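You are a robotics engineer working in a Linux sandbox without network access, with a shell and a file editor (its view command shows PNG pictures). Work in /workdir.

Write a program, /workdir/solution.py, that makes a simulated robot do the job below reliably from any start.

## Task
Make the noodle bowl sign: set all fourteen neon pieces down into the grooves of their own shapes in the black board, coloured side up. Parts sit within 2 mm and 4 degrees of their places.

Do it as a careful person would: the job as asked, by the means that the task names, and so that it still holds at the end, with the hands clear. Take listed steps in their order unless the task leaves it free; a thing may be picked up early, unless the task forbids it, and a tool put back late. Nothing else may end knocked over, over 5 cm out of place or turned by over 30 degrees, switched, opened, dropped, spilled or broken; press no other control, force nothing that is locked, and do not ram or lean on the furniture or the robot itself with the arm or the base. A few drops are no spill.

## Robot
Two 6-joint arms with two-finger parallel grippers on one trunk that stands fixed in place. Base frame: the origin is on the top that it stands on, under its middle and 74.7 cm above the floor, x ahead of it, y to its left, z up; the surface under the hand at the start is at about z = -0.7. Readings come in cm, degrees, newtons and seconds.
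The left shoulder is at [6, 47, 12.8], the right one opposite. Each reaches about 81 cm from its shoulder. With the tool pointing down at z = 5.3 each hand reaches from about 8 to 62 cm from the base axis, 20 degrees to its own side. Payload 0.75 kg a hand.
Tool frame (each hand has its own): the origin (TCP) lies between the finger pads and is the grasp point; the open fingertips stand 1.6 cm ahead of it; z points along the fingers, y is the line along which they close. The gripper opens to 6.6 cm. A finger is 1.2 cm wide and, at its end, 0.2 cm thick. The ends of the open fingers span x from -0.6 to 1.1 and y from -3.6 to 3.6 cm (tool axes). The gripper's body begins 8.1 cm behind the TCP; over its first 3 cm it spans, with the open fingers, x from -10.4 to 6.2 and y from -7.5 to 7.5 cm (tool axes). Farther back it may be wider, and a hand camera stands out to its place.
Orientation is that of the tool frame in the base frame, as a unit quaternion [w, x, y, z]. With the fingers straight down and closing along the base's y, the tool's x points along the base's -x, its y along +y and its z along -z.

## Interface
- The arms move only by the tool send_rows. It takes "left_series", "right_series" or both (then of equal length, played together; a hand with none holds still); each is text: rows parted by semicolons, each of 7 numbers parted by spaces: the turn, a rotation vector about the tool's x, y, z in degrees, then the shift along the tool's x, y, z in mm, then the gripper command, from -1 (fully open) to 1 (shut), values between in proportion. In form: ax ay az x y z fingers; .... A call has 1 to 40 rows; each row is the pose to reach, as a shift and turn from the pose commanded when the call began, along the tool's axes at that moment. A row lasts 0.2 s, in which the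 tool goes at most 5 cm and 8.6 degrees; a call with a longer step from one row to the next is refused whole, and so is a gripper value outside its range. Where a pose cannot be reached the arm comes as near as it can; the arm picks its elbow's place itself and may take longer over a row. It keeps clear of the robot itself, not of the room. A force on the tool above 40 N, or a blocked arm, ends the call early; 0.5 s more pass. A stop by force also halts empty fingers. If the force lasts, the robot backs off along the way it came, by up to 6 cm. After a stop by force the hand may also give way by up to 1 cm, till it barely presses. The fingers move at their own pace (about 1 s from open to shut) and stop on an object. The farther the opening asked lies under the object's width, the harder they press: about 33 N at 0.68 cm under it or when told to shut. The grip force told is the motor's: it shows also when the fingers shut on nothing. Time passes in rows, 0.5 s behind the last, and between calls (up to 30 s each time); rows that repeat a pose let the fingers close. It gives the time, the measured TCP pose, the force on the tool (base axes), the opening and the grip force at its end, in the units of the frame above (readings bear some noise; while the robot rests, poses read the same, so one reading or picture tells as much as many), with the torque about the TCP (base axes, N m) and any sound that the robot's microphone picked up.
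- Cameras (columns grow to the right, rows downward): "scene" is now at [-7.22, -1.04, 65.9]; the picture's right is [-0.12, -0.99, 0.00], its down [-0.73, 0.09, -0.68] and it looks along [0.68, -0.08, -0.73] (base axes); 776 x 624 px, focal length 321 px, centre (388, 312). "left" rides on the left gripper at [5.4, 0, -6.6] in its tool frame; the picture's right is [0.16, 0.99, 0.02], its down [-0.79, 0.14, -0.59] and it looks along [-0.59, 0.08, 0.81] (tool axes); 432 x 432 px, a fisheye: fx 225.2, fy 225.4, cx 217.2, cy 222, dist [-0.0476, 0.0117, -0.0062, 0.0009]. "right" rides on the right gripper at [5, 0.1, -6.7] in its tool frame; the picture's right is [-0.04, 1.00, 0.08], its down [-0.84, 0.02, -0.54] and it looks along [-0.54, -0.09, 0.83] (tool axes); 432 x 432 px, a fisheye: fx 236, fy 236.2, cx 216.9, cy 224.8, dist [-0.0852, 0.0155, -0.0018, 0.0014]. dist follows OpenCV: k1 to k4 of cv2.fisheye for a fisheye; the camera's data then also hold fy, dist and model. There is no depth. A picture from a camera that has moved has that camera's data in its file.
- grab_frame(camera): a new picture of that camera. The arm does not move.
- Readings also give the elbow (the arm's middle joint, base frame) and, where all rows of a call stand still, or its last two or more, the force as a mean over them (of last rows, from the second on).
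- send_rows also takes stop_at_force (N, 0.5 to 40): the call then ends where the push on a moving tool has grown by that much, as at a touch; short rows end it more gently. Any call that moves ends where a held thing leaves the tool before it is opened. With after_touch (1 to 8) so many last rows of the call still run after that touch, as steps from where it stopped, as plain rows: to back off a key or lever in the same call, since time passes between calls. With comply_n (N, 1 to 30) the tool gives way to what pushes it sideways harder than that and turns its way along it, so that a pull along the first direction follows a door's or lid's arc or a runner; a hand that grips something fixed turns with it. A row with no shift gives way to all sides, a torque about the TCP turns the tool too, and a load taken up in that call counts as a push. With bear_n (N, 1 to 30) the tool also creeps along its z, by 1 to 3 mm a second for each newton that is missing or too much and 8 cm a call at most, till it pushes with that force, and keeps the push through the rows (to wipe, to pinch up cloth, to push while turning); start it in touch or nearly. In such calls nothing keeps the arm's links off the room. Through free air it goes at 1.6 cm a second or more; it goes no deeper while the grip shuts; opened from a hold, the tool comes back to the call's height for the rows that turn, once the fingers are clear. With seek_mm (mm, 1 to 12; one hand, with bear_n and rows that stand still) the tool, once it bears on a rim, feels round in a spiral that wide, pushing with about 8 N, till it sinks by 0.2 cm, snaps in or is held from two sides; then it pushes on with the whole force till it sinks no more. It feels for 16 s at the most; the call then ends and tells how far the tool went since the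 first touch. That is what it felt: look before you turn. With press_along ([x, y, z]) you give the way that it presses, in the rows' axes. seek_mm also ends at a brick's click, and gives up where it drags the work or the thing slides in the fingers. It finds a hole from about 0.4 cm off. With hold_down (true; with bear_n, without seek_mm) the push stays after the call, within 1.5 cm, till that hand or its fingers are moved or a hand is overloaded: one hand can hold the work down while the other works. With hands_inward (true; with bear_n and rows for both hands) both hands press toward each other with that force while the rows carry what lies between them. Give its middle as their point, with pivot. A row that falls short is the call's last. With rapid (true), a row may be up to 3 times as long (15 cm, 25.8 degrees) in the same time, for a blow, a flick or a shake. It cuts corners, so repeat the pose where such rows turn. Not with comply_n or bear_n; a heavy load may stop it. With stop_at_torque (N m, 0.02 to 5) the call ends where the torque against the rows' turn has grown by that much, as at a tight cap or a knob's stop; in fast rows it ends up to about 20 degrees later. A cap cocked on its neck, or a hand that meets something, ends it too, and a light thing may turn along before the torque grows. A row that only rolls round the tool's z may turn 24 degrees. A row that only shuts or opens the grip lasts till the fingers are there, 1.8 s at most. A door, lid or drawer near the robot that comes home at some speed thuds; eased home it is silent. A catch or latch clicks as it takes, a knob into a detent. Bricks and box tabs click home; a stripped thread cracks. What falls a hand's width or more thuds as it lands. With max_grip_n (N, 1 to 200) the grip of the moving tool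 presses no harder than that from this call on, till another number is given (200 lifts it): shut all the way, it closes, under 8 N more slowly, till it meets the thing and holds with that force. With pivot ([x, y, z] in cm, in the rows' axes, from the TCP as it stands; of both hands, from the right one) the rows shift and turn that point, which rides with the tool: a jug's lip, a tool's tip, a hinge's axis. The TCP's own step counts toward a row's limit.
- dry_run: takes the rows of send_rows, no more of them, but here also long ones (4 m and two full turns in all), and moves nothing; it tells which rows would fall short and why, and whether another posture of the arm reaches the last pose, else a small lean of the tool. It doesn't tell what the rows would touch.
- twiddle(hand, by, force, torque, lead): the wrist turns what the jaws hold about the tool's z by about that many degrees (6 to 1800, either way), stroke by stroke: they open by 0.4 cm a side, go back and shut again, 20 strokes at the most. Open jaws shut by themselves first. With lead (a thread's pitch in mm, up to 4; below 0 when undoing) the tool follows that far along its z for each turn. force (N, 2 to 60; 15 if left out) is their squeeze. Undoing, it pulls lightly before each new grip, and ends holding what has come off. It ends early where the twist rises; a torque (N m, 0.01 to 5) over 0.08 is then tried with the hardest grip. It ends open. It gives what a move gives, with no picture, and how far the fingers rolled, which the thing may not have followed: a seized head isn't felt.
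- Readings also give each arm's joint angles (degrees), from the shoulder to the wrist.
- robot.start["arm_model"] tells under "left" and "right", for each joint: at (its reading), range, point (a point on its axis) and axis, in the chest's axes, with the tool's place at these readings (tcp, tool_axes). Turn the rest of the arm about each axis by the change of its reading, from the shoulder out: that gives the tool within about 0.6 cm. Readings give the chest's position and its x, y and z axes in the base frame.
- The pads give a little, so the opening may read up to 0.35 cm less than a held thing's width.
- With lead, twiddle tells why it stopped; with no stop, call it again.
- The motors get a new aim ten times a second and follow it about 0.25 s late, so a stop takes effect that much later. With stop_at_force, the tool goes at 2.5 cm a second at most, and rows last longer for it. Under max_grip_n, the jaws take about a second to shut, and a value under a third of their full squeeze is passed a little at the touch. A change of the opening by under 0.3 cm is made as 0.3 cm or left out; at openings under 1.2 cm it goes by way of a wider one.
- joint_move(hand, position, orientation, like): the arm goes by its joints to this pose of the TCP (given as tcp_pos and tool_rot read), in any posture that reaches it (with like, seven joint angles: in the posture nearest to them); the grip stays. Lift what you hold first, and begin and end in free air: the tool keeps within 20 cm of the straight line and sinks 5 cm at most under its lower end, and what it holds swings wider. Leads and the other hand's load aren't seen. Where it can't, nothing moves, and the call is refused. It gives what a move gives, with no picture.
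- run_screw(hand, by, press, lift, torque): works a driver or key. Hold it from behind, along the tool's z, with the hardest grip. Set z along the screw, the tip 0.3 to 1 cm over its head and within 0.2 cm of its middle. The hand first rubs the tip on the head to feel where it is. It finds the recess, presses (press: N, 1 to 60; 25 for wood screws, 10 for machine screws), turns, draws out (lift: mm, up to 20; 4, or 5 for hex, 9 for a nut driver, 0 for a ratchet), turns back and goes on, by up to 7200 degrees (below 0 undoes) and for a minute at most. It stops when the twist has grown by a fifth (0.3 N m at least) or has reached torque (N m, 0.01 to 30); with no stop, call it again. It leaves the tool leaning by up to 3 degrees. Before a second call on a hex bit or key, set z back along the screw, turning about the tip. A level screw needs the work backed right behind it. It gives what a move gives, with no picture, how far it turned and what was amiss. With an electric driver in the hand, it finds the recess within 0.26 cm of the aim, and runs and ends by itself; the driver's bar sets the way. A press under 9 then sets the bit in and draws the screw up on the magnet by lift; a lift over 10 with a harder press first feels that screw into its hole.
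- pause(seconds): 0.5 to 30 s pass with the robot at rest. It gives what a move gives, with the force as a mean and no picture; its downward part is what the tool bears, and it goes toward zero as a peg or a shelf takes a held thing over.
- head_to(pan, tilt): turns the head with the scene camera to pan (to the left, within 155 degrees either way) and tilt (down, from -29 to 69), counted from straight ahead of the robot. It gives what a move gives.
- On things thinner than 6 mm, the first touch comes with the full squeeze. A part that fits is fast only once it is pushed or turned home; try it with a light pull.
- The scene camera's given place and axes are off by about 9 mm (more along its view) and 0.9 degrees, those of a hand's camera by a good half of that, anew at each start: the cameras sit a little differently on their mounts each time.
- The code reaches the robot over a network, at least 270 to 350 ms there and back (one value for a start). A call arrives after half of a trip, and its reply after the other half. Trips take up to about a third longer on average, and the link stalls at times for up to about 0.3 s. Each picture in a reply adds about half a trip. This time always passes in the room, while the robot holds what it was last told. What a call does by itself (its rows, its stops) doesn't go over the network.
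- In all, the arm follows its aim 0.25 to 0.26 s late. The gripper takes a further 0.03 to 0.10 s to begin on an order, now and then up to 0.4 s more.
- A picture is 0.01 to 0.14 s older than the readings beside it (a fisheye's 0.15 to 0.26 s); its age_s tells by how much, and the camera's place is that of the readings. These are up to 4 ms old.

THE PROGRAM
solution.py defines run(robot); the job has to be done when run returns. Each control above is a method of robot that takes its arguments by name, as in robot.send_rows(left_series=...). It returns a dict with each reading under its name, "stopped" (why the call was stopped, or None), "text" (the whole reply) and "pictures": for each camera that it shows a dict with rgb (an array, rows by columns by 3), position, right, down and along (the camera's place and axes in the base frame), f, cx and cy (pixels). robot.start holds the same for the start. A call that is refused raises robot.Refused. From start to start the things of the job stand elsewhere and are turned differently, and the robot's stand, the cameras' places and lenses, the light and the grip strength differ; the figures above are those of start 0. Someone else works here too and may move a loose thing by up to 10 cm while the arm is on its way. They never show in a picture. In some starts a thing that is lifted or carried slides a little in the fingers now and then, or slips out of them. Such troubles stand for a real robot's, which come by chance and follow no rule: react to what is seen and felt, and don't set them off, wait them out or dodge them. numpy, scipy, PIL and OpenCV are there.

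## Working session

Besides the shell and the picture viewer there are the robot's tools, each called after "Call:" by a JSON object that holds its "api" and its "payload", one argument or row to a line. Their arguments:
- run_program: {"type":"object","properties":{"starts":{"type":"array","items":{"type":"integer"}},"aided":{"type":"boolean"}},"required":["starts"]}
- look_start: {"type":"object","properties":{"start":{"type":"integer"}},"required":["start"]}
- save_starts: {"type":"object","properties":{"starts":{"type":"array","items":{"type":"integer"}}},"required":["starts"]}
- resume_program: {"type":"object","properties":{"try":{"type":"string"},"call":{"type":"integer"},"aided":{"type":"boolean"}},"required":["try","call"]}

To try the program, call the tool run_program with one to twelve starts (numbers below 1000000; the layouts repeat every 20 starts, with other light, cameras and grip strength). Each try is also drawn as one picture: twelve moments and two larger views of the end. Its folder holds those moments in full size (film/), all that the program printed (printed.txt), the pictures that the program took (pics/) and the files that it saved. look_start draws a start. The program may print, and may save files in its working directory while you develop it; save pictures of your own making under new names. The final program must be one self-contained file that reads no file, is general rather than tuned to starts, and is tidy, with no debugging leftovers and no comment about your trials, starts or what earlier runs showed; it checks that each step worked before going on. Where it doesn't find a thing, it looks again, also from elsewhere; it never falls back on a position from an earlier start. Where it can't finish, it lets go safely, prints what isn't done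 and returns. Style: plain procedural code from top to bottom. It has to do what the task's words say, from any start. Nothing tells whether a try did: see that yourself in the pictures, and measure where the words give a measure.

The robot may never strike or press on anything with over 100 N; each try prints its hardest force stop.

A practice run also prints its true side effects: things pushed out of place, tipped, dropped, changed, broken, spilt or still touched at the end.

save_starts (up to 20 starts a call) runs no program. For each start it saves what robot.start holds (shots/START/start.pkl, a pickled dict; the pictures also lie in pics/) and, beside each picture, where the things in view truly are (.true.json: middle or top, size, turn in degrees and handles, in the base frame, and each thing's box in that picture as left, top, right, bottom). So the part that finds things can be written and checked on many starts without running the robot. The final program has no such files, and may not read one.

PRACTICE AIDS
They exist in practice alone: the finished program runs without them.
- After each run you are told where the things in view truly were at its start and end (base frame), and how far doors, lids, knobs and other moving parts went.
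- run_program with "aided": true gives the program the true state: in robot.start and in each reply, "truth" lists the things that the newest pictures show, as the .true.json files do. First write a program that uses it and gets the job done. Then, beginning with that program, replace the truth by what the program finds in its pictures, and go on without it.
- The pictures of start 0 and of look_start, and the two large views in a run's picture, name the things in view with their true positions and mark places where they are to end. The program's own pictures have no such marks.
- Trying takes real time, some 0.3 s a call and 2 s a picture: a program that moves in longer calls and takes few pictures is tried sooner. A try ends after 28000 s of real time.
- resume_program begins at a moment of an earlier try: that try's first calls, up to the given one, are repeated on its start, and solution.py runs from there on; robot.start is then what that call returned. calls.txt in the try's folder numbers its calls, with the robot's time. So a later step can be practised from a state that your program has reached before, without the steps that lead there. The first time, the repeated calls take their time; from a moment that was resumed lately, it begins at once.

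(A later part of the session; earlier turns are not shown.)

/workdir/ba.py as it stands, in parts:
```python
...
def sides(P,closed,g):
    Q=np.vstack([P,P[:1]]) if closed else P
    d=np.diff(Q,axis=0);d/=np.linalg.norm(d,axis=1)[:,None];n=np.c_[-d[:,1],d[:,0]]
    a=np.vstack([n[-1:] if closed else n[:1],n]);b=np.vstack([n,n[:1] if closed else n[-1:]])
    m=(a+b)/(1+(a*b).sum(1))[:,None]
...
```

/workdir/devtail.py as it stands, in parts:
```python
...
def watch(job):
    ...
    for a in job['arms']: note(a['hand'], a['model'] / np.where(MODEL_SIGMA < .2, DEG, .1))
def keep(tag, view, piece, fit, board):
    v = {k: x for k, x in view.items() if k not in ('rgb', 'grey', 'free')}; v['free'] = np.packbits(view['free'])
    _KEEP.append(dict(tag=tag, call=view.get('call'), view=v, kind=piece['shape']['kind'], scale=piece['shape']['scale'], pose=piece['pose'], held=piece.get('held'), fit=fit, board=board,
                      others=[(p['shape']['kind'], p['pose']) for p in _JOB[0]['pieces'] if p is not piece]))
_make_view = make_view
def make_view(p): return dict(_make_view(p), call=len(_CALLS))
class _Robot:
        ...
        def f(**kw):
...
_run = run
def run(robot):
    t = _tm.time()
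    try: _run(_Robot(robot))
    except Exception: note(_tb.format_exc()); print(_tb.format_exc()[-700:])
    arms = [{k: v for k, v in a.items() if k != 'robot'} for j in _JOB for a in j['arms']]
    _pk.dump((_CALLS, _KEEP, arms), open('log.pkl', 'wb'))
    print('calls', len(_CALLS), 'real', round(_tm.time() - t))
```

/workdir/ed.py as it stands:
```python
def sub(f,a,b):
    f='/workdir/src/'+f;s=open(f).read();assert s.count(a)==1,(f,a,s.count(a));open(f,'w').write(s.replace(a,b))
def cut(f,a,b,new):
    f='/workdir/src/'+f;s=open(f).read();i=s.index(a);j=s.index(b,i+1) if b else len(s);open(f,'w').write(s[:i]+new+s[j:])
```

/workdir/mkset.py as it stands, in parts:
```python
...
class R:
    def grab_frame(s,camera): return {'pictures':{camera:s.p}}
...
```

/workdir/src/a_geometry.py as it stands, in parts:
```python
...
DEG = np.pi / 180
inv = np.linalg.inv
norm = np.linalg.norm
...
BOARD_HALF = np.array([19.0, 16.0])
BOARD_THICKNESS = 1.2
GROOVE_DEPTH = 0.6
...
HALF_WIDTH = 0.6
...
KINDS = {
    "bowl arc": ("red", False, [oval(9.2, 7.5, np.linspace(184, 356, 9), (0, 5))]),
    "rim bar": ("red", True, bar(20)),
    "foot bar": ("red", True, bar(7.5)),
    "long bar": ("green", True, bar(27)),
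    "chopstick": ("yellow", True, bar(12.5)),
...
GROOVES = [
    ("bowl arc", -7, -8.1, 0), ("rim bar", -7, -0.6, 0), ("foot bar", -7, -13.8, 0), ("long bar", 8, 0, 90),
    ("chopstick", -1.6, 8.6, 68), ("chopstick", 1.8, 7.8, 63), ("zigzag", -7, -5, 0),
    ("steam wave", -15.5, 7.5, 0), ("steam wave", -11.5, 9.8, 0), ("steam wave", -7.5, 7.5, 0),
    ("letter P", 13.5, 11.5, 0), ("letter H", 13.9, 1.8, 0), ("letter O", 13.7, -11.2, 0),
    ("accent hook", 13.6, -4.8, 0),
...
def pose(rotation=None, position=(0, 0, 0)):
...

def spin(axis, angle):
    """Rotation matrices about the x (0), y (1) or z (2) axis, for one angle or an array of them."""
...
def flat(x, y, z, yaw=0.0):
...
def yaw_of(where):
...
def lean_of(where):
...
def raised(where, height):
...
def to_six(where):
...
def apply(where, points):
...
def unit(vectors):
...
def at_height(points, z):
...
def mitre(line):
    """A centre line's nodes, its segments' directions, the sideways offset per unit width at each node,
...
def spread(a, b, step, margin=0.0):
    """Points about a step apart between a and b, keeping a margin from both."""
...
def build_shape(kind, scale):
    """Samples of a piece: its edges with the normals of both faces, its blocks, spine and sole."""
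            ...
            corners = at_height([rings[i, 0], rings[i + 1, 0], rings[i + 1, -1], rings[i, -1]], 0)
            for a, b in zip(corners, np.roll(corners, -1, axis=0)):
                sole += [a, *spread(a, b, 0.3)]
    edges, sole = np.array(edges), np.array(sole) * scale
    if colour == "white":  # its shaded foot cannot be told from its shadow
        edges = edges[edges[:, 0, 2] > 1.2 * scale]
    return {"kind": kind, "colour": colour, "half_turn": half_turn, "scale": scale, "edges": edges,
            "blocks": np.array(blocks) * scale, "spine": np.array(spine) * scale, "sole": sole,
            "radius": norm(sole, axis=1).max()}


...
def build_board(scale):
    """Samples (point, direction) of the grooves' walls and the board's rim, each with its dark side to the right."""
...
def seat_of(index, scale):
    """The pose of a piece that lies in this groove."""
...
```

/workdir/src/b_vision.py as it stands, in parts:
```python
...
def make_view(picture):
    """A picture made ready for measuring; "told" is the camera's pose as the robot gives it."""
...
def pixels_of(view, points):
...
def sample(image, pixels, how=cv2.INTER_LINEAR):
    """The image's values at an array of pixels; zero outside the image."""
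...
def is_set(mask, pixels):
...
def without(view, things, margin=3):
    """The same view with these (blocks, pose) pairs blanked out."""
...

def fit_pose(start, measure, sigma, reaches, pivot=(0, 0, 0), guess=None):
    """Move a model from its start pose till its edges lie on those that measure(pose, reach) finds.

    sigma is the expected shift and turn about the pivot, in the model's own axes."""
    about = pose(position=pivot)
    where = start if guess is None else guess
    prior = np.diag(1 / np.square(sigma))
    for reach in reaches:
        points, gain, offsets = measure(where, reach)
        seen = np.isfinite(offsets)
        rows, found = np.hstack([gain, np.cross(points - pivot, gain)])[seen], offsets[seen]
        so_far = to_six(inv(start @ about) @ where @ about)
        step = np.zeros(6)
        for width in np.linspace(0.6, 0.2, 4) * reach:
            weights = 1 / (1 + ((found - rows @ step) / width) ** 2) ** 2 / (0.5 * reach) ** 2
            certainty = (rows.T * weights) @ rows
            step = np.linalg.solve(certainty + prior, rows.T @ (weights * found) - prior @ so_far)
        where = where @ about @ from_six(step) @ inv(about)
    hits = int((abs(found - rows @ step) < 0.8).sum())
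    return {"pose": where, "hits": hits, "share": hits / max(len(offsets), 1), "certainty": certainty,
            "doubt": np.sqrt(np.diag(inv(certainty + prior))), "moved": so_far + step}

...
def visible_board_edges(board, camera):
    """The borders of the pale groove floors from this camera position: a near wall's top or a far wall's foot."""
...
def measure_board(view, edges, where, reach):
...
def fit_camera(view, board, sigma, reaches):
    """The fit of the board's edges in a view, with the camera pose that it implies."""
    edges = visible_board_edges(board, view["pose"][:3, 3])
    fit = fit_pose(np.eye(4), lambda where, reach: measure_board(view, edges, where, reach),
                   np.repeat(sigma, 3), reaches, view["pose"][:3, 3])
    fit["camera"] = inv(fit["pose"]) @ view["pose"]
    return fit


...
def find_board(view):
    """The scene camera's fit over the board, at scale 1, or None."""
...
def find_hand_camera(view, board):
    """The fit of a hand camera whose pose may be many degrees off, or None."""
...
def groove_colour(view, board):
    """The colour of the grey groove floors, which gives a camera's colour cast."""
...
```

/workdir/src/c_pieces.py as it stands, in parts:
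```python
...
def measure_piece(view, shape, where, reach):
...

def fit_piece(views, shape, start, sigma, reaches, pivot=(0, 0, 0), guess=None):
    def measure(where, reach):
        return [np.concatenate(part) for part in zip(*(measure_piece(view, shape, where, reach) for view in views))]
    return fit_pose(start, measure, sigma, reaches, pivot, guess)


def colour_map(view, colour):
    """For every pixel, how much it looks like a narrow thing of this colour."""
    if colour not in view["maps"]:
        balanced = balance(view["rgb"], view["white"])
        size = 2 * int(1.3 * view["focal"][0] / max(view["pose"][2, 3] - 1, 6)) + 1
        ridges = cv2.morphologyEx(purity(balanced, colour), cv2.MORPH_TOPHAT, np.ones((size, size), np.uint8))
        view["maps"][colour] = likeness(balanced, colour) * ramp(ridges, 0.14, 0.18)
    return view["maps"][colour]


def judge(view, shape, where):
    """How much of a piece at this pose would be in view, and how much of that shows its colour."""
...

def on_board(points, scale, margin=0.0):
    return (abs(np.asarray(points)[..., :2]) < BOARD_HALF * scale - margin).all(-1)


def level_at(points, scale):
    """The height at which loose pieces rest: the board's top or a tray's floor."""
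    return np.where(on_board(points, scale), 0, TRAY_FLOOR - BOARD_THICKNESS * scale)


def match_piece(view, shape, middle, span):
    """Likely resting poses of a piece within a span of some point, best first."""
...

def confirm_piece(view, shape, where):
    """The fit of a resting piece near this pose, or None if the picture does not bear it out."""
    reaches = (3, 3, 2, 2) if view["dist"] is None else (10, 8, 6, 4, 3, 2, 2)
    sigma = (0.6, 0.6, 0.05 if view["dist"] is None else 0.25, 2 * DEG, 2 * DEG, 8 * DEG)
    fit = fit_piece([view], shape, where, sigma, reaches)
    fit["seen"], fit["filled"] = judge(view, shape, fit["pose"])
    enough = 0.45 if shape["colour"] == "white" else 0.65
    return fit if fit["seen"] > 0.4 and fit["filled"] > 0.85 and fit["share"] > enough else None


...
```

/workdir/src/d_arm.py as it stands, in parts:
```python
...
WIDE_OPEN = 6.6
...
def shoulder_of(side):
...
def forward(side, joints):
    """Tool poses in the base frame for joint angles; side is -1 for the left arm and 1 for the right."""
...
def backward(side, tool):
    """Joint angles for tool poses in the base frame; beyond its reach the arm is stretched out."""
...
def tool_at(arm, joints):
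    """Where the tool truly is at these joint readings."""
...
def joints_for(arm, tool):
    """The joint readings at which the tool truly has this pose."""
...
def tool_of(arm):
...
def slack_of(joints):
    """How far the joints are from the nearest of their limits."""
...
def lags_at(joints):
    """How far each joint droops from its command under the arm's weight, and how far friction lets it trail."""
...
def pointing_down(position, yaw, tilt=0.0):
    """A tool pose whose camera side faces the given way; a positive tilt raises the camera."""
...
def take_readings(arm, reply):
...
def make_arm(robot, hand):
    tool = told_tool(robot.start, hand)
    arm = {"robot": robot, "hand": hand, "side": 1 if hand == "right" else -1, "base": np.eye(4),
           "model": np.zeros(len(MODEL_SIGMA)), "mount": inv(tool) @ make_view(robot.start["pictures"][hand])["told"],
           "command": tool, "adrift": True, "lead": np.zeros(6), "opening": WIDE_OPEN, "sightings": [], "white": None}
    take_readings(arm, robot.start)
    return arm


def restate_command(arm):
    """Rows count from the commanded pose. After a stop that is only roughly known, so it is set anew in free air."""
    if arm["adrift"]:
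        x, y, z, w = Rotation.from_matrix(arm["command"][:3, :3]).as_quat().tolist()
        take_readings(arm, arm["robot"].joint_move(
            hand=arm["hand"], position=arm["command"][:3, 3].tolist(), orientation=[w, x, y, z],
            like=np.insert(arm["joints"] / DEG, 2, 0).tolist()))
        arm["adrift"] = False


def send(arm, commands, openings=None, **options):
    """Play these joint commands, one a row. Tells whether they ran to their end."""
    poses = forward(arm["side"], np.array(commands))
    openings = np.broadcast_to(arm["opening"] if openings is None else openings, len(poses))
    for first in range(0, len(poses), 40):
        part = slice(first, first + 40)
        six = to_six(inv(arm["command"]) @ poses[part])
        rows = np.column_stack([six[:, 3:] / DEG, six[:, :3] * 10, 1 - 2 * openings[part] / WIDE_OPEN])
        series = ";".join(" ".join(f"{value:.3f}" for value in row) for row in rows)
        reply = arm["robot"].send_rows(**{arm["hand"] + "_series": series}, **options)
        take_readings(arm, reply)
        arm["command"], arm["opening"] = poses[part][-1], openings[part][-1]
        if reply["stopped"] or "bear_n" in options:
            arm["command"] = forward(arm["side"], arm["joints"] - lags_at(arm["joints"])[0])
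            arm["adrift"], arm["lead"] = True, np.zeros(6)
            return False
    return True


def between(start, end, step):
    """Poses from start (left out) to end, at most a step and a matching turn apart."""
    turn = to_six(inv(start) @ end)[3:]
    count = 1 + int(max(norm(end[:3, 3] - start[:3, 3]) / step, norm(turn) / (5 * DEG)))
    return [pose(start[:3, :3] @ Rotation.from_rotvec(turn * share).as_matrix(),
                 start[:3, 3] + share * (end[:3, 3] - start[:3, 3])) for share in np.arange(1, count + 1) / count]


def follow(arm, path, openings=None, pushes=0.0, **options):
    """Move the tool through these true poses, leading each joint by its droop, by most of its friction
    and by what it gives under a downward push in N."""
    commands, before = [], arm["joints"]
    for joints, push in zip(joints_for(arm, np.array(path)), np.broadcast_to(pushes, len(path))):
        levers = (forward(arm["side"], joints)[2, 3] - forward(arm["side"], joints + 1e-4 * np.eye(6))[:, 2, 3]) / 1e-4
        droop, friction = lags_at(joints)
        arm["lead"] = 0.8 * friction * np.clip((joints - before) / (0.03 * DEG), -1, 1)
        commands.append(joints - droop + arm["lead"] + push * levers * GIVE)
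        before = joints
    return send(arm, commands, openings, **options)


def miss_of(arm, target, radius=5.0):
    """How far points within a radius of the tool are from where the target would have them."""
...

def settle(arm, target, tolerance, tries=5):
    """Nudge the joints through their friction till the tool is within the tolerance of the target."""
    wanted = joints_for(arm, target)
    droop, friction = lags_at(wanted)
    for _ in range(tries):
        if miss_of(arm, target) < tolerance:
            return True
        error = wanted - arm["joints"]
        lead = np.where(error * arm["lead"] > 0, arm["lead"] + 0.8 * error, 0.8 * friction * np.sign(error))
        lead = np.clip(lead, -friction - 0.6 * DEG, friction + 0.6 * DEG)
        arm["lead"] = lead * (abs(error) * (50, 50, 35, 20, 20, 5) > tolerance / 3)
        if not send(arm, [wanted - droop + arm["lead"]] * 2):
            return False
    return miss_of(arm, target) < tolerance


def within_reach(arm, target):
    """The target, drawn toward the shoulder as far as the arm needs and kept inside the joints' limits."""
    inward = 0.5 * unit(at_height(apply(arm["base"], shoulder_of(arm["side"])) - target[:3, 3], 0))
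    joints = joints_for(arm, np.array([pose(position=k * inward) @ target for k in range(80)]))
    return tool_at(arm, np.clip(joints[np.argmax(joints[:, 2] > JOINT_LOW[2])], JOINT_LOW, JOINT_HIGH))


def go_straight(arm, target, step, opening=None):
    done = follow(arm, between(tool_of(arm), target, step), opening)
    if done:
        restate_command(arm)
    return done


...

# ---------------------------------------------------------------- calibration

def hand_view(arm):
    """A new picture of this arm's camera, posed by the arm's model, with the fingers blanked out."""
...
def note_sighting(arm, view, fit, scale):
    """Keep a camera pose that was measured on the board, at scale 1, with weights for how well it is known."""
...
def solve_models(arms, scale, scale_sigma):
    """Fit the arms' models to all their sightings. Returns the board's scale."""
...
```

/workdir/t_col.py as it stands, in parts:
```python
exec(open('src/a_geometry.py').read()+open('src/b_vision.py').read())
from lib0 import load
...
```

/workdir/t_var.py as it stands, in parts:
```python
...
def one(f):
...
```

```bash
cd /workdir && cp -r src src_v1 && python3 - <<'EOF'
from ed import *
sub('a_geometry.py','''"radius": norm(sole, axis=1).max()}''','''"radius": norm(sole, axis=1).max(), "straight": sum(map(len, lines)) == 2}''')
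sub('b_vision.py','abs(found - rows @ step) < 0.8)','abs(found - rows @ step) < 0.4 * reach)')
sub('b_vision.py','''    """Move a model from its start pose till its edges lie on those that measure(pose, reach) finds.
''','''    """Move a model from its start pose till its edges lie on those that measure(pose, reach) lists.
''')
sub('b_vision.py','''def fit_pose(start, measure, sigma, reaches, pivot=(0, 0, 0), guess=None):''','''def fit_pose(start, measure, sigma, reaches, pivot=(0, 0, 0)):''')
sub('b_vision.py','''    about = pose(position=pivot)
    where = start if guess is None else guess
''','''    where, about = start, pose(position=pivot)
''')
sub('b_vision.py','''        points, gain, offsets = measure(where, reach)
''','''        points, gain, offsets = (np.concatenate(part) for part in zip(*measure(where, reach)))
''')
sub('b_vision.py','lambda where, reach: measure_board(view, edges, where, reach),','lambda where, reach: [measure_board(view, edges, where, reach)],')
sub('b_vision.py','''"hits": hits, "share": hits / max(len(offsets), 1), "certainty": certainty,
            "doubt": np.sqrt(np.diag(inv(certainty + prior))), "moved": so_far + step}''','''"count": len(offsets), "hits": hits, "share": hits / max(len(offsets), 1),
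            "doubt": np.sqrt(np.diag(inv(certainty + prior))), "moved": so_far + step,  #dev
            "certainty": certainty}''')
cut('c_pieces.py','def fit_piece','def colour_map','''def fit_piece(views, shape, start, sigma, reaches, pivot=(0, 0, 1)):
    return fit_pose(start, lambda where, reach: [measure_piece(view, shape, where, reach) for view in views],
                    sigma, reaches, pivot)


''')
cut('c_pieces.py','def on_board','def on_board(' if 0 else 'def level_at','''def runs_on(view, shape, where):
    """Whether the colour goes on past an end of a straight bar, as it does on a part of something longer."""
    beyond = np.outer((-1, 1), shape["radius"] + np.array([0.5, 0.9, 1.3, 1.8]))[..., None] * [1, 0, 0]
    pixels = pixels_of(view, apply(where, at_height(beyond, 1.2)))
    return ((sample(colour_map(view, shape["colour"]), pixels) > 0.3) & is_set(view["free"], pixels)).all(1).any()


def on_board(points, scale, margin=0.0):
    return (abs(np.asarray(points)[..., :2]) < BOARD_HALF * scale - margin).all(-1)


''')
cut('c_pieces.py','def confirm_piece',None,'''def confirm_piece(views, shape, where):
    """The fit of a resting piece near this pose, or None if the pictures do not bear it out.

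    Only a pair of views can tell its height and lean."""
    rise, lean = (0.6, 8 * DEG) if len(views) > 1 else (0.1, 0.5 * DEG)
    fit = fit_piece(views, shape, where, (0.6, 0.6, rise, lean, lean, 8 * DEG), (14, 10, 8, 6, 4, 3, 2, 2))
    fit["seen"], filled = np.mean([judge(view, shape, fit["pose"]) for view in views], axis=0)
    floor = -(GROOVE_DEPTH if on_board(where[:3, 3], shape["scale"], 1) else BOARD_THICKNESS) * shape["scale"]
    fit["filled"] = filled; LAST[:] = [fit]  #dev
    if fit["seen"] < 0.4 or filled < 0.8 or fit["share"] < 0.62 or fit["pose"][2, 3] < floor - 0.5:
        return None
    return None if shape["straight"] and any(runs_on(view, shape, fit["pose"]) for view in views) else fit

''')
cut('d_arm.py','def restate_command','def follow','''def restate_command(arm):
    """Rows count from the commanded pose. After a stop that is only roughly known, so it is set anew in free air."""
    if arm["adrift"]:
        x, y, z, w = Rotation.from_matrix(arm["command"][:3, :3]).as_quat().tolist()
        try:
            take_readings(arm, arm["robot"].joint_move(
                hand=arm["hand"], position=arm["command"][:3, 3].tolist(), orientation=[w, x, y, z],
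                like=np.insert(arm["joints"] / DEG, 2, 0).tolist()))
        except arm["robot"].Refused:
            return
        arm["adrift"] = False


def between(start, end, step, swing=5 * DEG):
    """Poses from start (left out) to end, at most a step and a swing apart."""
    turn = to_six(inv(start) @ end)[3:]
    count = 1 + int(max(norm(end[:3, 3] - start[:3, 3]) / step, norm(turn) / swing))
    return [pose(start[:3, :3] @ Rotation.from_rotvec(turn * share).as_matrix(),
                 start[:3, 3] + share * (end[:3, 3] - start[:3, 3])) for share in np.arange(1, count + 1) / count]


def send(arm, commands, openings=None):
    """Play these joint commands, as a rule one a row. Tells whether they ran to their end."""
    openings = np.broadcast_to(arm["opening"] if openings is None else openings, len(commands))
    rows = []
    for goal, opening in zip(forward(arm["side"], np.array(commands)), openings):
        rows += [(step, opening) for step in between(rows[-1][0] if rows else arm["command"], goal, 4.5, 8 * DEG)]
    for first in range(0, len(rows), 40):
        series = []
        for step, opening in rows[first:first + 40]:
            six = to_six(inv(arm["command"]) @ step)
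            values = (*six[3:] / DEG, *six[:3] * 10, 1 - 2 * opening / WIDE_OPEN)
            series.append(" ".join(f"{value:.3f}" for value in values))
        reply = arm["robot"].send_rows(**{arm["hand"] + "_series": ";".join(series)})
        take_readings(arm, reply)
        arm["command"], arm["opening"] = step, opening
        if reply["stopped"]:
            arm["command"] = forward(arm["side"], arm["joints"] - lags_at(arm["joints"])[0])
            arm["adrift"], arm["lead"] = True, np.zeros(6)
            return False
    return True


def set_fingers(arm, opening):
    return send(arm, [backward(arm["side"], arm["command"])] * 3, opening)


''')
sub('d_arm.py','def follow(arm, path, openings=None, pushes=0.0, **options):','def follow(arm, path, openings=None, pushes=0.0):')
sub('d_arm.py','return send(arm, commands, openings, **options)','return send(arm, commands, openings)')
cut('d_arm.py','def settle(','def within_reach','''def settle(arm, target, tries):
    """Nudge the joints through their friction toward the target. Tells whether the tool has got there."""
    wanted = joints_for(arm, target)
    droop, friction = lags_at(wanted)
    for _ in range(tries):
        if miss_of(arm, target) < 0.12:
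            break
        error = wanted - arm["joints"]
        lead = np.where(error * arm["lead"] > 0, arm["lead"] + 0.8 * error, 0.8 * friction * np.sign(error))
        lead = np.clip(lead, -friction - 0.6 * DEG, friction + 0.6 * DEG)
        arm["lead"] = lead * (abs(error) * (50, 50, 35, 20, 20, 5) > 0.04)
        if not send(arm, [wanted - droop + arm["lead"]] * 2):
            return False
    return miss_of(arm, target) < 0.35


def toward_shoulder(arm, position):
    return unit(at_height(apply(arm["base"], shoulder_of(arm["side"])) - position, 0))


''')
sub('d_arm.py','''    inward = 0.5 * unit(at_height(apply(arm["base"], shoulder_of(arm["side"])) - target[:3, 3], 0))
''','''    inward = 0.5 * toward_shoulder(arm, target[:3, 3])
''')
cut('d_arm.py','def go_straight','# ---------------------------------------------------------------- calibration','''def go_straight(arm, target, step):
    return follow(arm, between(tool_of(arm), target, step))


def travel(arm, target):
    """Take the empty hand to a pose above the work, by a way that stays well over the pieces, and open it."""
    start, target = tool_of(arm), within_reach(arm, target)
    height = min(10, 4 + 0.4 * miss_of(arm, target, 15))
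    up, over = (within_reach(arm, raised(end, max(0, height - end[2, 3]))) for end in (start, target))
    first, last = joints_for(arm, up), joints_for(arm, over)
    fine = tool_at(arm, np.linspace(first, last, 21))
    pace = 20 * to_six(inv(fine[:-1]) @ fine[1:])
    count = 2 + int(max(norm(pace[:, :3], axis=1).max() / 3, norm(pace[:, 3:], axis=1).max() / (7 * DEG)))
    rise = between(start, up, 2)
    rest = [*tool_at(arm, np.linspace(first, last, count)[1:]), *between(over, target, 2), target]
    done = follow(arm, rise + rest, [arm["opening"]] * len(rise) + [WIDE_OPEN] * len(rest))
    if done:
        restate_command(arm)
    return done

''')
EOF
cat > src/e_plan.py <<'EOF'
# ---------------------------------------------------------------- planning

TIP_HEIGHT = 0.85
TILTS = np.array([0, 12, 24, 30, 35, -12, -24, -32]) * DEG
GAPS = (0.3, 0.45, 0.65)
# In the tool's frame: where the pads pinch, and the lowest corners of the gripper's body and camera.
PAD = (0.4, 0, 1.1)
BODY_CORNERS = np.array([(-10.4, -3, -8.1), (-10.4, 3, -8.1), (0, -7.5, -8.1), (0, 7.5, -8.1), (7.5, 0, -6.6)])


def grips_of(shape):
    """Where a piece can be pinched: (frame on its sole with y across the jaws, width)."""
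    if shape["kind"] == "accent hook":
        spots = [((-0.52, -0.23), 45 * DEG, 3.3)]
    else:
        spots = []
        for line in KINDS[shape["kind"]][2]:
            nodes, along, _, _ = mitre(line)
            places = [(nodes[0] + 0.45 * along[0], along[0]), (nodes[-1] - 0.45 * along[-1], along[-1])]
            places += [(point, way) for a, b, way in zip(nodes, nodes[1:], along) for point in spread(a, b, 0.3, 0.9)]
            spots += [(point[:2], np.arctan2(way[1], way[0]), 2 * HALF_WIDTH) for point, way in places]
    return [(flat(*np.multiply(spot, shape["scale"]), 0, yaw + flip), width * shape["scale"])
            for spot, yaw, width in spots for flip in (0, np.pi)]


def finger_room(frame, width, points):
    """For each of GAPS, how far the fingers stay from these points when opened by that gap on either side."""
    local = abs(apply(inv(frame), points))
    middles = width / 2 + np.array(GAPS)[:, None] + 0.22
    beside, across = local[:, 0] - 0.75, abs(local[:, 1] - middles) - 0.22
    return np.hypot(np.maximum(beside, 0), np.maximum(across, 0)).min(1, initial=1.0)


def holds_of(shape):
    """Ways to hold a piece, each with the tool's pose in the piece's frame and a cost."""
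    holds = []
    for frame, width in grips_of(shape):
        room = finger_room(frame, width, shape["sole"])
        spine = apply(inv(frame), shape["spine"])
        moment = norm(spine.mean(0)) * len(spine) / 100
        if room.max() < 0.2 or moment > 5:
            continue
        hidden = (spine[:, 0] < 0.5).mean()
        for tilt in TILTS:
            tool = pointing_down((0, 0, 0), 0, tilt)
            pad, *corners = apply(tool, [PAD, (-0.2, 0, 1.5), (1.0, 0, 1.5)])
            tool[:3, 3] = -pad[0], 0, TIP_HEIGHT * shape["scale"] - min(corner[2] for corner in corners)
            holds.append({"frame": frame, "width": width, "room": room, "tool": frame @ tool,
                          "cost": 0.6 * moment + 1.5 * hidden ** 2 + (2 if tilt > 0 else 4) * abs(tilt)})
    return holds


def is_feasible(arm, tools):
    """Whether the arm reaches these tool poses, with the gripper's body clear of the pieces."""
    lowest = (tools[..., 2, :3] @ BODY_CORNERS.T).min(-1) + tools[..., 2, 3]
    return (slack_of(joints_for(arm, tools)) > -4 * DEG) & (lowest > 1.7)


def cost_at(arm, holds, where, obstacles):
    """For each hold of a piece at this pose: what it costs in reach and finger room, and the best gap."""
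    tools = where @ np.array([hold["tool"] for hold in holds])
    slack = np.minimum(slack_of(joints_for(arm, tools)), slack_of(joints_for(arm, raised(tools, 4.5))))
    near = obstacles[norm(obstacles - where[:3, 3], axis=1) < 15]
    room = np.array([np.minimum(hold["room"], finger_room(where @ hold["frame"], hold["width"], near))
                     for hold in holds[::len(TILTS)]]).repeat(len(TILTS), axis=0)
    cost = 2 * np.maximum(1 - slack / (20 * DEG), 0) ** 2 + 60 * np.maximum(0.55 - room.max(1), 0) ** 2
    return np.where((slack > 0) & is_feasible(arm, tools), cost, np.inf), np.array(GAPS)[room.argmax(1)]


def others_of(job, piece):
    return [other for other in job["pieces"] if other is not piece and other["pose"] is not None]


def soles_of(pieces):
    return np.vstack([np.zeros((0, 3)), *(apply(piece["pose"], piece["shape"]["sole"]) for piece in pieces)])


def seats_for(job, piece):
    """The empty grooves of a piece's shape: (index, pose), once for each way round that it fits."""
    taken = [other["groove"] for other in others_of(job, piece)]
    return [(index, seat_of(index, job["scale"]) @ flat(0, 0, 0, turn))
            for index, groove in enumerate(GROOVES) if groove[0] == piece["shape"]["kind"] and index not in taken
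            for turn in ((0, np.pi) if piece["shape"]["half_turn"] else (0,))]


def plan_move(job, piece, start, goals):
    """The cheapest way for one arm to take a piece from the start to one of the (groove, pose) goals, or None."""
    holds, obstacles, best = piece["holds"], soles_of(others_of(job, piece)), None
    for arm in job["arms"]:
        picking, pick_gaps = cost_at(arm, holds, start, obstacles)
        if np.isinf(picking.min()):
            continue
        for groove, goal in goals:
            placing, place_gaps = cost_at(arm, holds, goal, obstacles)
            costs = picking + placing + [hold["cost"] for hold in holds] + 0.3 * arm["parked"]
            k = costs.argmin()
            if costs[k] < (best["cost"] if best else np.inf):
                best = {"cost": costs[k], "piece": piece, "arm": arm, "hold": holds[k], "groove": groove, "goal": goal,
                        "pick_opening": holds[k]["width"] + 2 * pick_gaps[k],
                        "place_opening": holds[k]["width"] + 2 * place_gaps[k]}
    return best


def resting_places(job, piece):
    """Poses between the arms at which a piece lies flat on top of the board, clear of the other pieces."""
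    shape, others, walls = piece["shape"], cKDTree(soles_of(others_of(job, piece))), cKDTree(job["board"]["points"])
    places = []
    for x in np.arange(20, 48, 2.0):
        for y in np.arange(-10, 11, 4.0):
            for yaw in np.arange(0, 180 if shape["half_turn"] else 360, 30) * DEG:
                where = flat(*apply(job["base"], (x, y, 0))[:2], 0, yaw)
                spine = apply(where, shape["spine"])
                if on_board(spine, job["scale"], 2.0).all() and others.query(spine)[0].min() > 2.0:
                    borne = walls.query(spine)[0] > 0.75
                    places.append((x / 100 - borne.mean() - 0.2 * borne[[0, -1]].mean(), where))
    return [where for _, where in sorted(places, key=lambda place: place[0])[:16]]


def plan_for(job, piece):
    """The next move of a piece: into a groove, or else to where it can be gripped anew. None if there is none."""
    seats = seats_for(job, piece)
    loose = cKDTree(soles_of([other for other in others_of(job, piece) if other["groove"] is None])[:, :2])
    uncovered = [seat for seat in seats if loose.query(apply(seat[1], piece["shape"]["spine"])[:, :2])[0].min() > 1]
    plans = [plan_move(job, piece, piece["pose"], uncovered)]
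    if not plans[0]:
        for place in resting_places(job, piece):
            first = plan_move(job, piece, piece["pose"], [(None, place)])
            second = first and plan_move(job, piece, place, seats)
            plans.append(second and dict(first, cost=first["cost"] + second["cost"]))
    return min(filter(None, plans), key=lambda plan: plan["cost"], default=None)


def urgency_of(job, plan):
    """First clear the board; then come pieces that need room on it to rest, and the hook, which lies hemmed in."""
    shape, resting = plan["piece"]["shape"], plan["groove"] is None
    if on_board(apply(plan["piece"]["pose"], shape["spine"]), job["scale"]).any():
        return 0, resting, -plan["piece"]["pose"][2, 3]
    return 1, -resting * shape["radius"], shape["kind"] != "accent hook", plan["arm"]["parked"], plan["cost"]

EOF
cat > src/f_look.py <<'EOF'
# ---------------------------------------------------------------- getting to know the work

# Views of the board for calibration: (ahead, toward the arm's own side, height, wrist twist, tilt, roll).
CALIBRATION_VIEWS = [(-3, 6, 18, 0, 0, 0), (-10, -6, 13, 50, 15, 10), (6, 10, 11, 100, -15, -10),
                     (-9, 12, 15, 150, 25, 0), (2, -4, 9, 140, 10, -12), (-8, 2, 8, 40, 0, 0),
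                     (0, 19, 18, -20, -12, 0), (4, -2, 12, -70, -10, 12), (-10, 8, 10, -115, 0, -12),
                     (5, 3, 13, -155, 28, 5)]
# Rounds of views to search for pieces, first beside the board: (ahead, toward the arm's own side, wrist twist).
SEARCH_ROUNDS = [[(-6, 34, 0), (7, 34, 0)], [(0, 32, 80), (6, 8, 0), (-10, 8, 0)],
                 [(0, 46, 60), (18, 24, 0), (-20, 20, -60), (0, 20, -80)]]


def beside_board(job, arm, ahead, aside, height):
    """A point given from the board's middle, as the robot faces."""
    return at_height(job["base"][:3, :3] @ (ahead, -aside * arm["side"], 0), height)


def facing_pose(arm, position, twist, tilt=0.0):
    """A downward tool pose; at a twist of zero its camera looks away from the shoulder."""
    inward = toward_shoulder(arm, position)
    return pointing_down(position, np.arctan2(inward[1], inward[0]) + twist, tilt)


def make_way(job, arm):
    """Park the other arm, or both if none is named."""
    for other in job["arms"]:
        if other is arm:
            other["parked"] = False
        elif not other["parked"]:
            spot = apply(other["base"], (30, -58 * other["side"], 22))
            other["parked"] = any(travel(other, facing_pose(other, spot, -other["side"] * other["joints"][5]))
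                                  for _ in range(3))


def locate_board(job):
    """Find the board with the scene camera; its size is a first guess, from the table's height."""
    for pan, tilt in ((0, 52), (12, 58), (-12, 46)):
        job["robot"].head_to(pan=pan, tilt=tilt)
        view = make_view(job["robot"].grab_frame(camera="scene")["pictures"]["scene"])
        fit = find_board(view)
        if fit:
            job["scale"] = np.clip((view["told"][2, 3] - 0.8) / fit["camera"][2, 3], 0.88, 1.12)
            for holder in (job, *job["arms"]):
                holder["base"] = pose(fit["camera"][:3, :3], fit["camera"][:3, 3] * job["scale"]) @ inv(view["told"])
            return True
    return False


def calibrate(job, arm):
    """Fit this arm's model to views of the board from all sides."""
    make_way(job, arm)
    for ahead, aside, height, twist, tilt, roll in CALIBRATION_VIEWS:
        spot = beside_board(job, arm, ahead, aside, height)
        travel(arm, facing_pose(arm, spot, twist * DEG, tilt * DEG) @ pose(spin(0, roll * DEG)))
        view, board = hand_view(arm), build_board(job["scale"])
        fit = find_hand_camera(view, board)
        note("cal", fit and (fit["hits"], round(fit["share"], 2)))  #dev
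        if fit:
            if arm["white"] is None:
                arm["white"] = groove_colour(dict(view, pose=fit["camera"]), board)
            note_sighting(arm, view, fit, job["scale"])
            job["scale"] = solve_models(job["arms"], job["scale"], 0.02)
    return len(arm["sightings"]) > 5

# ---------------------------------------------------------------- keeping track of the board and the pieces


def blank_out(view, pieces, margin=2):
    return without(view, [(piece["shape"]["blocks"], piece["pose"]) for piece in pieces], margin)


def fit_sign(job, views):
    """The fit of the sign as far as it is built: the board's rim, its empty grooves and its seated pieces."""
    known = others_of(job, None)
    boards = [(blank_out(view, known, 7), visible_board_edges(job["board"], view["pose"][:3, 3])) for view in views]
    seated = [(blank_out(view, others_of(job, piece)), piece) for view in views for piece in known
              if piece["groove"] is not None and is_below(view, piece, 1.6)]

    def measure(where, reach):
        parts = [measure_board(view, edges, where, reach) for view, edges in boards]
        for view, piece in seated:
            points, gain, offsets = measure_piece(view, piece["shape"], where @ piece["pose"], reach)
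            parts.append((apply(piece["pose"], points[::2]), gain[::2] @ piece["pose"][:3, :3].T, offsets[::2]))
        return parts

    return fit_pose(np.eye(4), measure, (0.25, 0.25, 0.1, 0.2 * DEG, 0.2 * DEG, 1 * DEG), (12, 10, 8, 6, 5, 4),
                    at_height(views[0]["pose"][:3, 3], 0))


def shift_frame(job, slide):
    """The board has slid: give all that does not lie on it in its new frame."""
    back = inv(flat(*slide[:2, 3], 0, yaw_of(slide)))
    for holder in (job, *job["arms"]):
        holder["base"] = back @ holder["base"]
    for piece in others_of(job, None):
        if not on_board(piece["pose"][:3, 3], job["scale"]):
            piece["pose"] = back @ piece["pose"]


def track_board(job, views):
    """The board lies loose, so follow it in every view of it. False if it is plainly not where it was."""
    fit = fit_sign(job, views)
    note("track", fit["hits"], round(fit["share"], 2), fit["moved"] * [10, 10, 10, 57, 57, 57])  #dev
    if fit["hits"] > 80 and fit["share"] > 0.6:
        shift_frame(job, fit["pose"])
        for view in views:
            view["pose"] = inv(fit["pose"]) @ view["pose"]
    return fit["count"] < 80 or fit["share"] > 0.35


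def is_below(view, piece, slant):
    """Whether the camera looks down on a piece, at most this far aside for each cm of its height."""
    return norm((piece["pose"] - view["pose"])[:2, 3]) < slant * view["pose"][2, 3]


def record_piece(job, piece, where):
    """Note a piece's measured pose, and the groove if it lies all the way down in one."""
    ridge = at_height(piece["shape"]["spine"], 1.4 * job["scale"])
    piece.update(pose=where, groove=None, checked=True)
    if lean_of(where) < 6 * DEG and np.ptp(apply(where, ridge)[:, 2]) < 0.3:
        piece["pose"] = flat(*apply(where, (0, 0, 1.4)) - (0, 0, 1.4), yaw_of(where))
    for groove, seat in seats_for(job, piece):
        off = apply(where, ridge) - apply(seat, ridge)
        if norm(off, axis=1).max() < 2: note("  off", piece["shape"]["kind"], groove, 10 * np.array([norm(off[:, :2], axis=1).max(), off[:, 2].min(), off[:, 2].max()]), round(lean_of(where) / DEG))  #dev
        if norm(off[:, :2], axis=1).max() < 0.28 and off[:, 2].max() < 0.35 and lean_of(where) < 12 * DEG:
            piece.update(pose=seat, groove=groove)


def find_missing(job, views):
    """Search a pair of views for the pieces whose place is not known, the large ones first."""
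    camera = views[0]["pose"][:3, 3]
    for piece in job["pieces"]:
        if piece["pose"] is not None:
            continue
        shape = piece["shape"]
        clear = [blank_out(view, others_of(job, piece)) for view in views]
        searched = without(clear[0], [(job["board"]["blocks"], np.eye(4))], 1) if shape["colour"] == "white" else clear[0]
        fits = [confirm_piece(clear, shape, where) for where in match_piece(searched, shape, camera, 1.2 * camera[2])]
        fits = [fit for fit in fits if fit and fit["seen"] > 0.75 and fit["share"] > 0.7]
        if fits:
            note("found", shape["kind"], [(round(f["share"], 2), f["pose"][:3, 3]) for f in fits[:1]])  #dev
            record_piece(job, piece, max(fits, key=lambda fit: fit["share"] * fit["seen"])["pose"])


def look(job, arm, tool):
    """Take a picture from either side of this tool pose and bring all that they show up to date."""
    make_way(job, arm)
    aside = 4 * unit(at_height(tool[:3, 1], 0))
    if aside @ toward_shoulder(arm, tool[:3, 3]) < 0:
        aside = -aside
    outer, views = within_reach(arm, pose(position=-aside) @ tool), []
    for spot in (outer, pose(position=2 * aside) @ outer):
        if not travel(arm, spot):
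            return
        views.append(hand_view(arm))
    if on_board(tool[:3, 3], job["scale"]):
        track_board(job, views)
    keep("look", views, None, None)  #dev
    for piece in others_of(job, None):
        if not is_below(views[0], piece, 1.0) and not is_below(views[1], piece, 1.0):
            continue
        clear = [blank_out(view, others_of(job, piece)) for view in views]
        seen, filled = np.array([judge(view, piece["shape"], piece["pose"]) for view in clear]).T
        if seen.min() < 0.6:
            continue
        fit = confirm_piece(clear, piece["shape"], piece["pose"])
        keep("piece", clear, piece, LAST[0])  #dev
        if not fit: note("UNCONFIRMED", piece["shape"]["kind"], piece["groove"], seen, filled, round(LAST[0]["share"], 2))  #dev
        if fit:
            record_piece(job, piece, fit["pose"])
        elif filled.max() < 0.8:
            piece.update(pose=None, groove=None, checked=False)
    find_missing(job, views)


def examine(job, piece, arm, tool):
    """Look at a piece from above, first with the tool turned like this one, then from higher up and turned
    otherwise. Tells whether it was seen; if not, it counts as missing."""
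    middle, radius = apply(piece["pose"], piece["shape"]["spine"].mean(0)), piece["shape"]["radius"]
    piece["checked"] = False
    for spot in (pose(tool[:3, :3], at_height(middle, 6 + radius)),
                 facing_pose(arm, at_height(middle, 15 + 0.5 * radius), 0, 10 * DEG)):
        look(job, arm, spot)
        if piece["checked"]:
            return True
    note("LOST", piece["shape"]["kind"])  #dev
    piece.update(pose=None, groove=None)
    return False


def search(job):
    """Look over the trays, the board and around them, till no piece is missing."""
    for spots in SEARCH_ROUNDS:
        for arm in sorted(job["arms"], key=lambda arm: arm["parked"]):
            for ahead, aside, twist in spots:
                if len(others_of(job, None)) == len(GROOVES):
                    return
                look(job, arm, facing_pose(arm, beside_board(job, arm, ahead, aside, 20), twist * DEG, 8 * DEG))

EOF
cat > src/g_job.py <<'EOF'
# ---------------------------------------------------------------- picking and placing

CARRY_HEIGHT = 2.8
MOST_TRIES = 8
MOST_SEARCHES = 5


def is_held(plan):
    return abs(plan["arm"]["width"] + 0.1 - plan["hold"]["width"]) < 0.4


def release(arm, opening):
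    """Ease off, part the fingers a little and draw them up."""
    follow(arm, [tool_of(arm)] * 2)
    set_fingers(arm, opening)
    go_straight(arm, raised(tool_of(arm), 2.5), 0.6)


def grip(job, plan):
    """Close the fingers on a piece, after a last look at it. Tells whether they hold it."""
    piece, arm, tool = plan["piece"], plan["arm"], plan["hold"]["tool"]
    make_way(job, arm)
    if not travel(arm, raised(piece["pose"] @ tool, 2.6)):
        return False
    view = blank_out(hand_view(arm), others_of(job, piece))
    fit = confirm_piece([view], piece["shape"], piece["pose"])
    seen, filled = judge(view, piece["shape"], piece["pose"])
    note("close", bool(fit), LAST[0]["hits"], round(LAST[0]["share"], 2), round(seen, 2), round(filled, 2), LAST[0]["moved"] * [10, 10, 10, 57, 57, 57])  #dev
    keep("close", [view], piece, LAST[0])  #dev
    if fit:
        piece["pose"] = fit["pose"]
    elif seen > 0.3 and filled < 0.5 and piece["tries"] % 2:
        return False
    target = piece["pose"] @ tool
    above = raised(target, 1.4)
    if not (set_fingers(arm, plan["pick_opening"]) and go_straight(arm, above, 0.4) and settle(arm, above, 3)
            and go_straight(arm, target, 0.4) and settle(arm, target, 3)):
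        note("NOT DOWN", six(inv(target) @ tool_of(arm)))  #dev
        return False
    set_fingers(arm, 0.0)
    note("shut", arm["width"], six(inv(target) @ tool_of(arm)))  #dev
    plan["held"] = inv(tool_of(arm)) @ piece["pose"]
    plan["held"][1, 3] = inv(tool)[1, 3]
    if not is_held(plan):
        release(arm, plan["pick_opening"])
        return False
    return True


def carry(plan, goal):
    """Lift the held piece, level it and take it to above the goal, turning it the way that the wrist allows."""
    arm, held = plan["arm"], plan["held"]
    start, goal = tool_of(arm) @ held, flat(*goal[:2, 3], CARRY_HEIGHT, yaw_of(goal))
    clear = raised(start, np.clip(CARRY_HEIGHT - start[2, 3], 0, 1.5))
    level = flat(*start[:2, 3], CARRY_HEIGHT, yaw_of(start))
    first, last = arm["joints"], joints_for(arm, goal @ inv(held))
    rough = arm["side"] * (last[0] - last[5] - first[0] + first[5])
    turn = (yaw_of(goal) - yaw_of(start) - rough + np.pi) % (2 * np.pi) - np.pi + rough
    count = 2 + int(1.3 * max(norm((goal - level)[:3, 3]) / 2.5, abs(turn) / (6 * DEG)))
    shares = np.linspace(0, 1, count + 1)
    shares -= 0.3 * np.sin(2 * np.pi * shares) / (2 * np.pi)
    path = [*between(start, clear, 0.6), *between(clear, level, 0.8), level,
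            *(flat(*(level + share * (goal - level))[:3, 3], yaw_of(start) + share * turn) for share in shares), goal]
    return follow(arm, [within_reach(arm, where @ inv(held)) for where in path]) and is_held(plan)


def check_aim(job, plan):
    """See how the piece sits in the fingers and where the board lies below it."""
    piece, arm = plan["piece"], plan["arm"]
    view = hand_view(arm)
    piece["pose"] = tool_of(arm) @ plan["held"]
    fit = fit_piece([view], piece["shape"], piece["pose"], (0.35, 0.15, 0.15, 3 * DEG, 5 * DEG, 2.5 * DEG),
                    (20, 16, 12, 8, 6, 4, 3, 2, 2), apply(inv(plan["held"]), PAD))
    note("held", fit["hits"], round(fit["share"], 2), fit["moved"] * [10, 10, 10, 57, 57, 57], fit["doubt"] * [10, 10, 10, 57, 57, 57])  #dev
    keep("held", [view], piece, fit)  #dev
    if fit["share"] > 0.6:
        piece["pose"], plan["held"] = fit["pose"], inv(tool_of(arm)) @ fit["pose"]
    return track_board(job, [view])


def rub(plan, middle, radii, push):
    """Move the held piece round a pose in a spiral, swivelling it and bearing down on it.

    Returns how far it has sunk below the board's top, or None if the move was cut short."""
    arm, steps = plan["arm"], np.arange(17)
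    swivel = 0.7 / max(5, plan["piece"]["shape"]["radius"])
    path = [middle @ flat(radius * np.cos(k), radius * np.sin(k), 0, swivel * radius * np.sin(1.7 * k))
            for k, radius in zip(steps, np.interp(steps, (0, 2, 13, 16), (0, *radii, 0)))]
    if follow(arm, path @ inv(plan["held"]), pushes=np.interp(steps, (0, 3), (0, push))) and is_held(plan):
        note("WIGGLE" if push < 4 else "press", six(inv(raised(plan["goal"], -plan["goal"][2, 3])) @ tool_of(arm) @ plan["held"]))  #dev
        return -(tool_of(arm) @ plan["held"])[2, 3]
    return None


def work_in(plan, top):
    """Feel for the groove in widening circles, and ease the piece down to its floor."""
    for radii in ((0.04, 0.17), (0.16, 0.3), (0.26, 0.42)):
        depth = rub(plan, raised(top, -0.15), radii, 3)
        if depth is not None and depth > 0.13:
            here = tool_of(plan["arm"]) @ plan["held"]
            depth = rub(plan, flat(*here[:2, 3], -GROOVE_DEPTH, yaw_of(top)), (0.1, 0.08), 4)
        if depth is None or depth > 0.37:
            return


def put(job, plan):
    """Bring the held piece to its goal and lower it there. Tells whether it has come down on the board."""
    arm, top = plan["arm"], raised(plan["goal"], -plan["goal"][2, 3])
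    if not (carry(plan, top) and check_aim(job, plan) and is_feasible(arm, plan["goal"] @ inv(plan["held"]))
            and go_straight(arm, raised(top, 0.7) @ inv(plan["held"]), 0.5) and is_held(plan)):
        return False
    check_aim(job, plan)
    settle(arm, raised(top, 0.25) @ inv(plan["held"]), 2)
    if not is_held(plan):
        return False
    if plan["groove"] is None:
        return follow(arm, [raised(top, height) @ inv(plan["held"]) for height in (0.1, 0, -0.15, -0.15)])
    work_in(plan, top)
    return True


def move_piece(job, plan):
    """Carry out a plan and look at what came of it. A piece that cannot be put at its goal goes back."""
    piece, arm = plan["piece"], plan["arm"]
    note("=====", piece["shape"]["kind"], arm["hand"], plan["groove"], round(plan["cost"], 1), "tilt", round(np.arcsin(plan["hold"]["tool"][2, 0]) / DEG), "lean", round(lean_of(piece["pose"]) / DEG), piece["pose"][:3, 3])  #dev
    for other in job["pieces"]:
        other["checked"] = False
    if not grip(job, plan):
        note("GRIP FAILED")  #dev
        return
    origin, opening = piece["pose"], plan["place_opening"]
    if not put(job, plan) and is_held(plan):
        note("PUT FAILED, back")  #dev
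        opening = plan["pick_opening"]
        if carry(plan, origin):
            go_straight(arm, origin @ plan["hold"]["tool"], 0.4)
    piece["pose"] = tool_of(arm) @ plan["held"]
    if arm["width"] > 0.4:
        release(arm, max(opening, arm["width"] + 0.6))
    else:
        print(f"The {piece['shape']['kind']} slipped out of the fingers.")
        piece["pose"] = flat(*piece["pose"][:2, 3], level_at(piece["pose"][:3, 3], job["scale"]), yaw_of(piece["pose"]))
    examine(job, piece, arm, tool_of(arm))
    if piece["groove"] != plan["groove"]:
        note("NOT SEATED")  #dev
        for hold in piece["holds"]:
            hold["cost"] += 0.5 * (norm(hold["frame"] - plan["hold"]["frame"]) < 1)

# ---------------------------------------------------------------- the job


def make_pieces(scale):
    shapes = sorted((build_shape(groove[0], scale) for groove in GROOVES), key=lambda shape: -len(shape["spine"]))
    return [{"shape": shape, "holds": holds_of(shape), "pose": None, "groove": None, "checked": False, "tries": 0}
            for shape in shapes]


def build_sign(job):
    """Seat piece after piece, till all have been seen in their grooves since anything was last touched."""
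    searches, missing_before = 0, 0
    for _ in range(100):
        known = others_of(job, None)
        missing = len(GROOVES) - len(known)
        plans = [plan_for(job, piece) for piece in known if piece["groove"] is None and piece["tries"] < MOST_TRIES]
        plan = min(filter(None, plans), key=lambda plan: urgency_of(job, plan), default=None)
        unchecked = [piece for piece in known if not piece["checked"]]
        if searches < MOST_SEARCHES and missing > (missing_before if plan or unchecked else 0):
            note("SEARCH", missing)  #dev
            search(job)
            searches, missing_before = searches + 1, len(GROOVES) - len(others_of(job, None))
        elif plan:
            piece = plan["piece"]
            piece["tries"] += 1
            if examine(job, piece, plan["arm"], piece["pose"] @ plan["hold"]["tool"]) and piece["groove"] is None:
                plan = plan_for(job, piece)
                if plan:
                    move_piece(job, plan)
        elif unchecked:
            piece = max(unchecked, key=lambda piece: piece["pose"][0, 3])
            spot = piece["pose"][:3, 3]
            arm = min(job["arms"], key=lambda arm: norm(apply(arm["base"], shoulder_of(arm["side"])) - spot))
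            note("check", piece["shape"]["kind"])  #dev
            examine(job, piece, arm, facing_pose(arm, spot, 0, 10 * DEG))
        else:
            return


def run(robot):
    job = {"robot": robot, "arms": [make_arm(robot, hand) for hand in ("left", "right")], "pieces": []}
    for arm in job["arms"]:
        restate_command(arm)
    make_way(job, None)
    if locate_board(job) and all(calibrate(job, arm) for arm in job["arms"]):
        job.update(board=build_board(job["scale"]), pieces=make_pieces(job["scale"]))
        watch(job)  #dev
        build_sign(job)
    else:
        print("The board could not be found and measured.")
    make_way(job, None)
    filled = [piece["groove"] for piece in job["pieces"]]
    empty = [groove[0] for index, groove in enumerate(GROOVES) if index not in filled]
    print("Not done, not seated: " + ", ".join(empty) if empty else "All fourteen pieces are seated.")
EOF
python3 - <<'EOF'
from ed import *
sub('d_arm.py','''"opening": WIDE_OPEN, "sightings": [], "white": None}''','''"opening": WIDE_OPEN, "parked": False,
           "sightings": [], "white": None}''')
s=open('/workdir/devtail.py').read()
i=s.index('def keep');j=s.index('_make_view =')
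s=s[:i]+'''LAST = []
def keep(tag, views, piece, fit):
    vs = [dict({k: x for k, x in v.items() if k not in ('rgb', 'grey', 'free', 'maps')}, free=np.packbits(v['free'])) for v in views]
    j = _JOB[0]
    _KEEP.append(dict(tag=tag, call=views[-1].get('call'), views=vs, kind=piece and piece['shape']['kind'], scale=j['scale'], pose=piece and piece['pose'], fit=fit, base=j['base'],
                      others=[(p['shape']['kind'], p['pose'], p['groove']) for p in j['pieces'] if p is not piece]))
'''+s[j:]
s=s.replace("    try: _run(_Robot(robot))\n","    try:\n        _run(_Robot(robot))\n        if 'truth' in robot.start: _Robot(robot).grab_frame(camera='scene')\n")
open('/workdir/devtail.py','w').write(s)
s=open('/workdir/dev.py').read()
s+='''LAST=[]
def note(*a): pass
def keep(*a): pass
'''
open('/workdir/dev.py','w').write(s)
EOF
cat > mk.sh <<'EOF'
#!/bin/bash
cd /workdir
if [ "$1" = final ]; then cat src/*.py | grep -v '#dev$' > solution.py; else cat src/*.py devtail.py $1 > solution.py; fi
python3 -m py_compile solution.py && wc -l solution.py
EOF
./mk.sh; python3 -m pyflakes solution.py 2>&1 | head
```

```text
1421 solution.py
python3.13: No module named pyflakes
```

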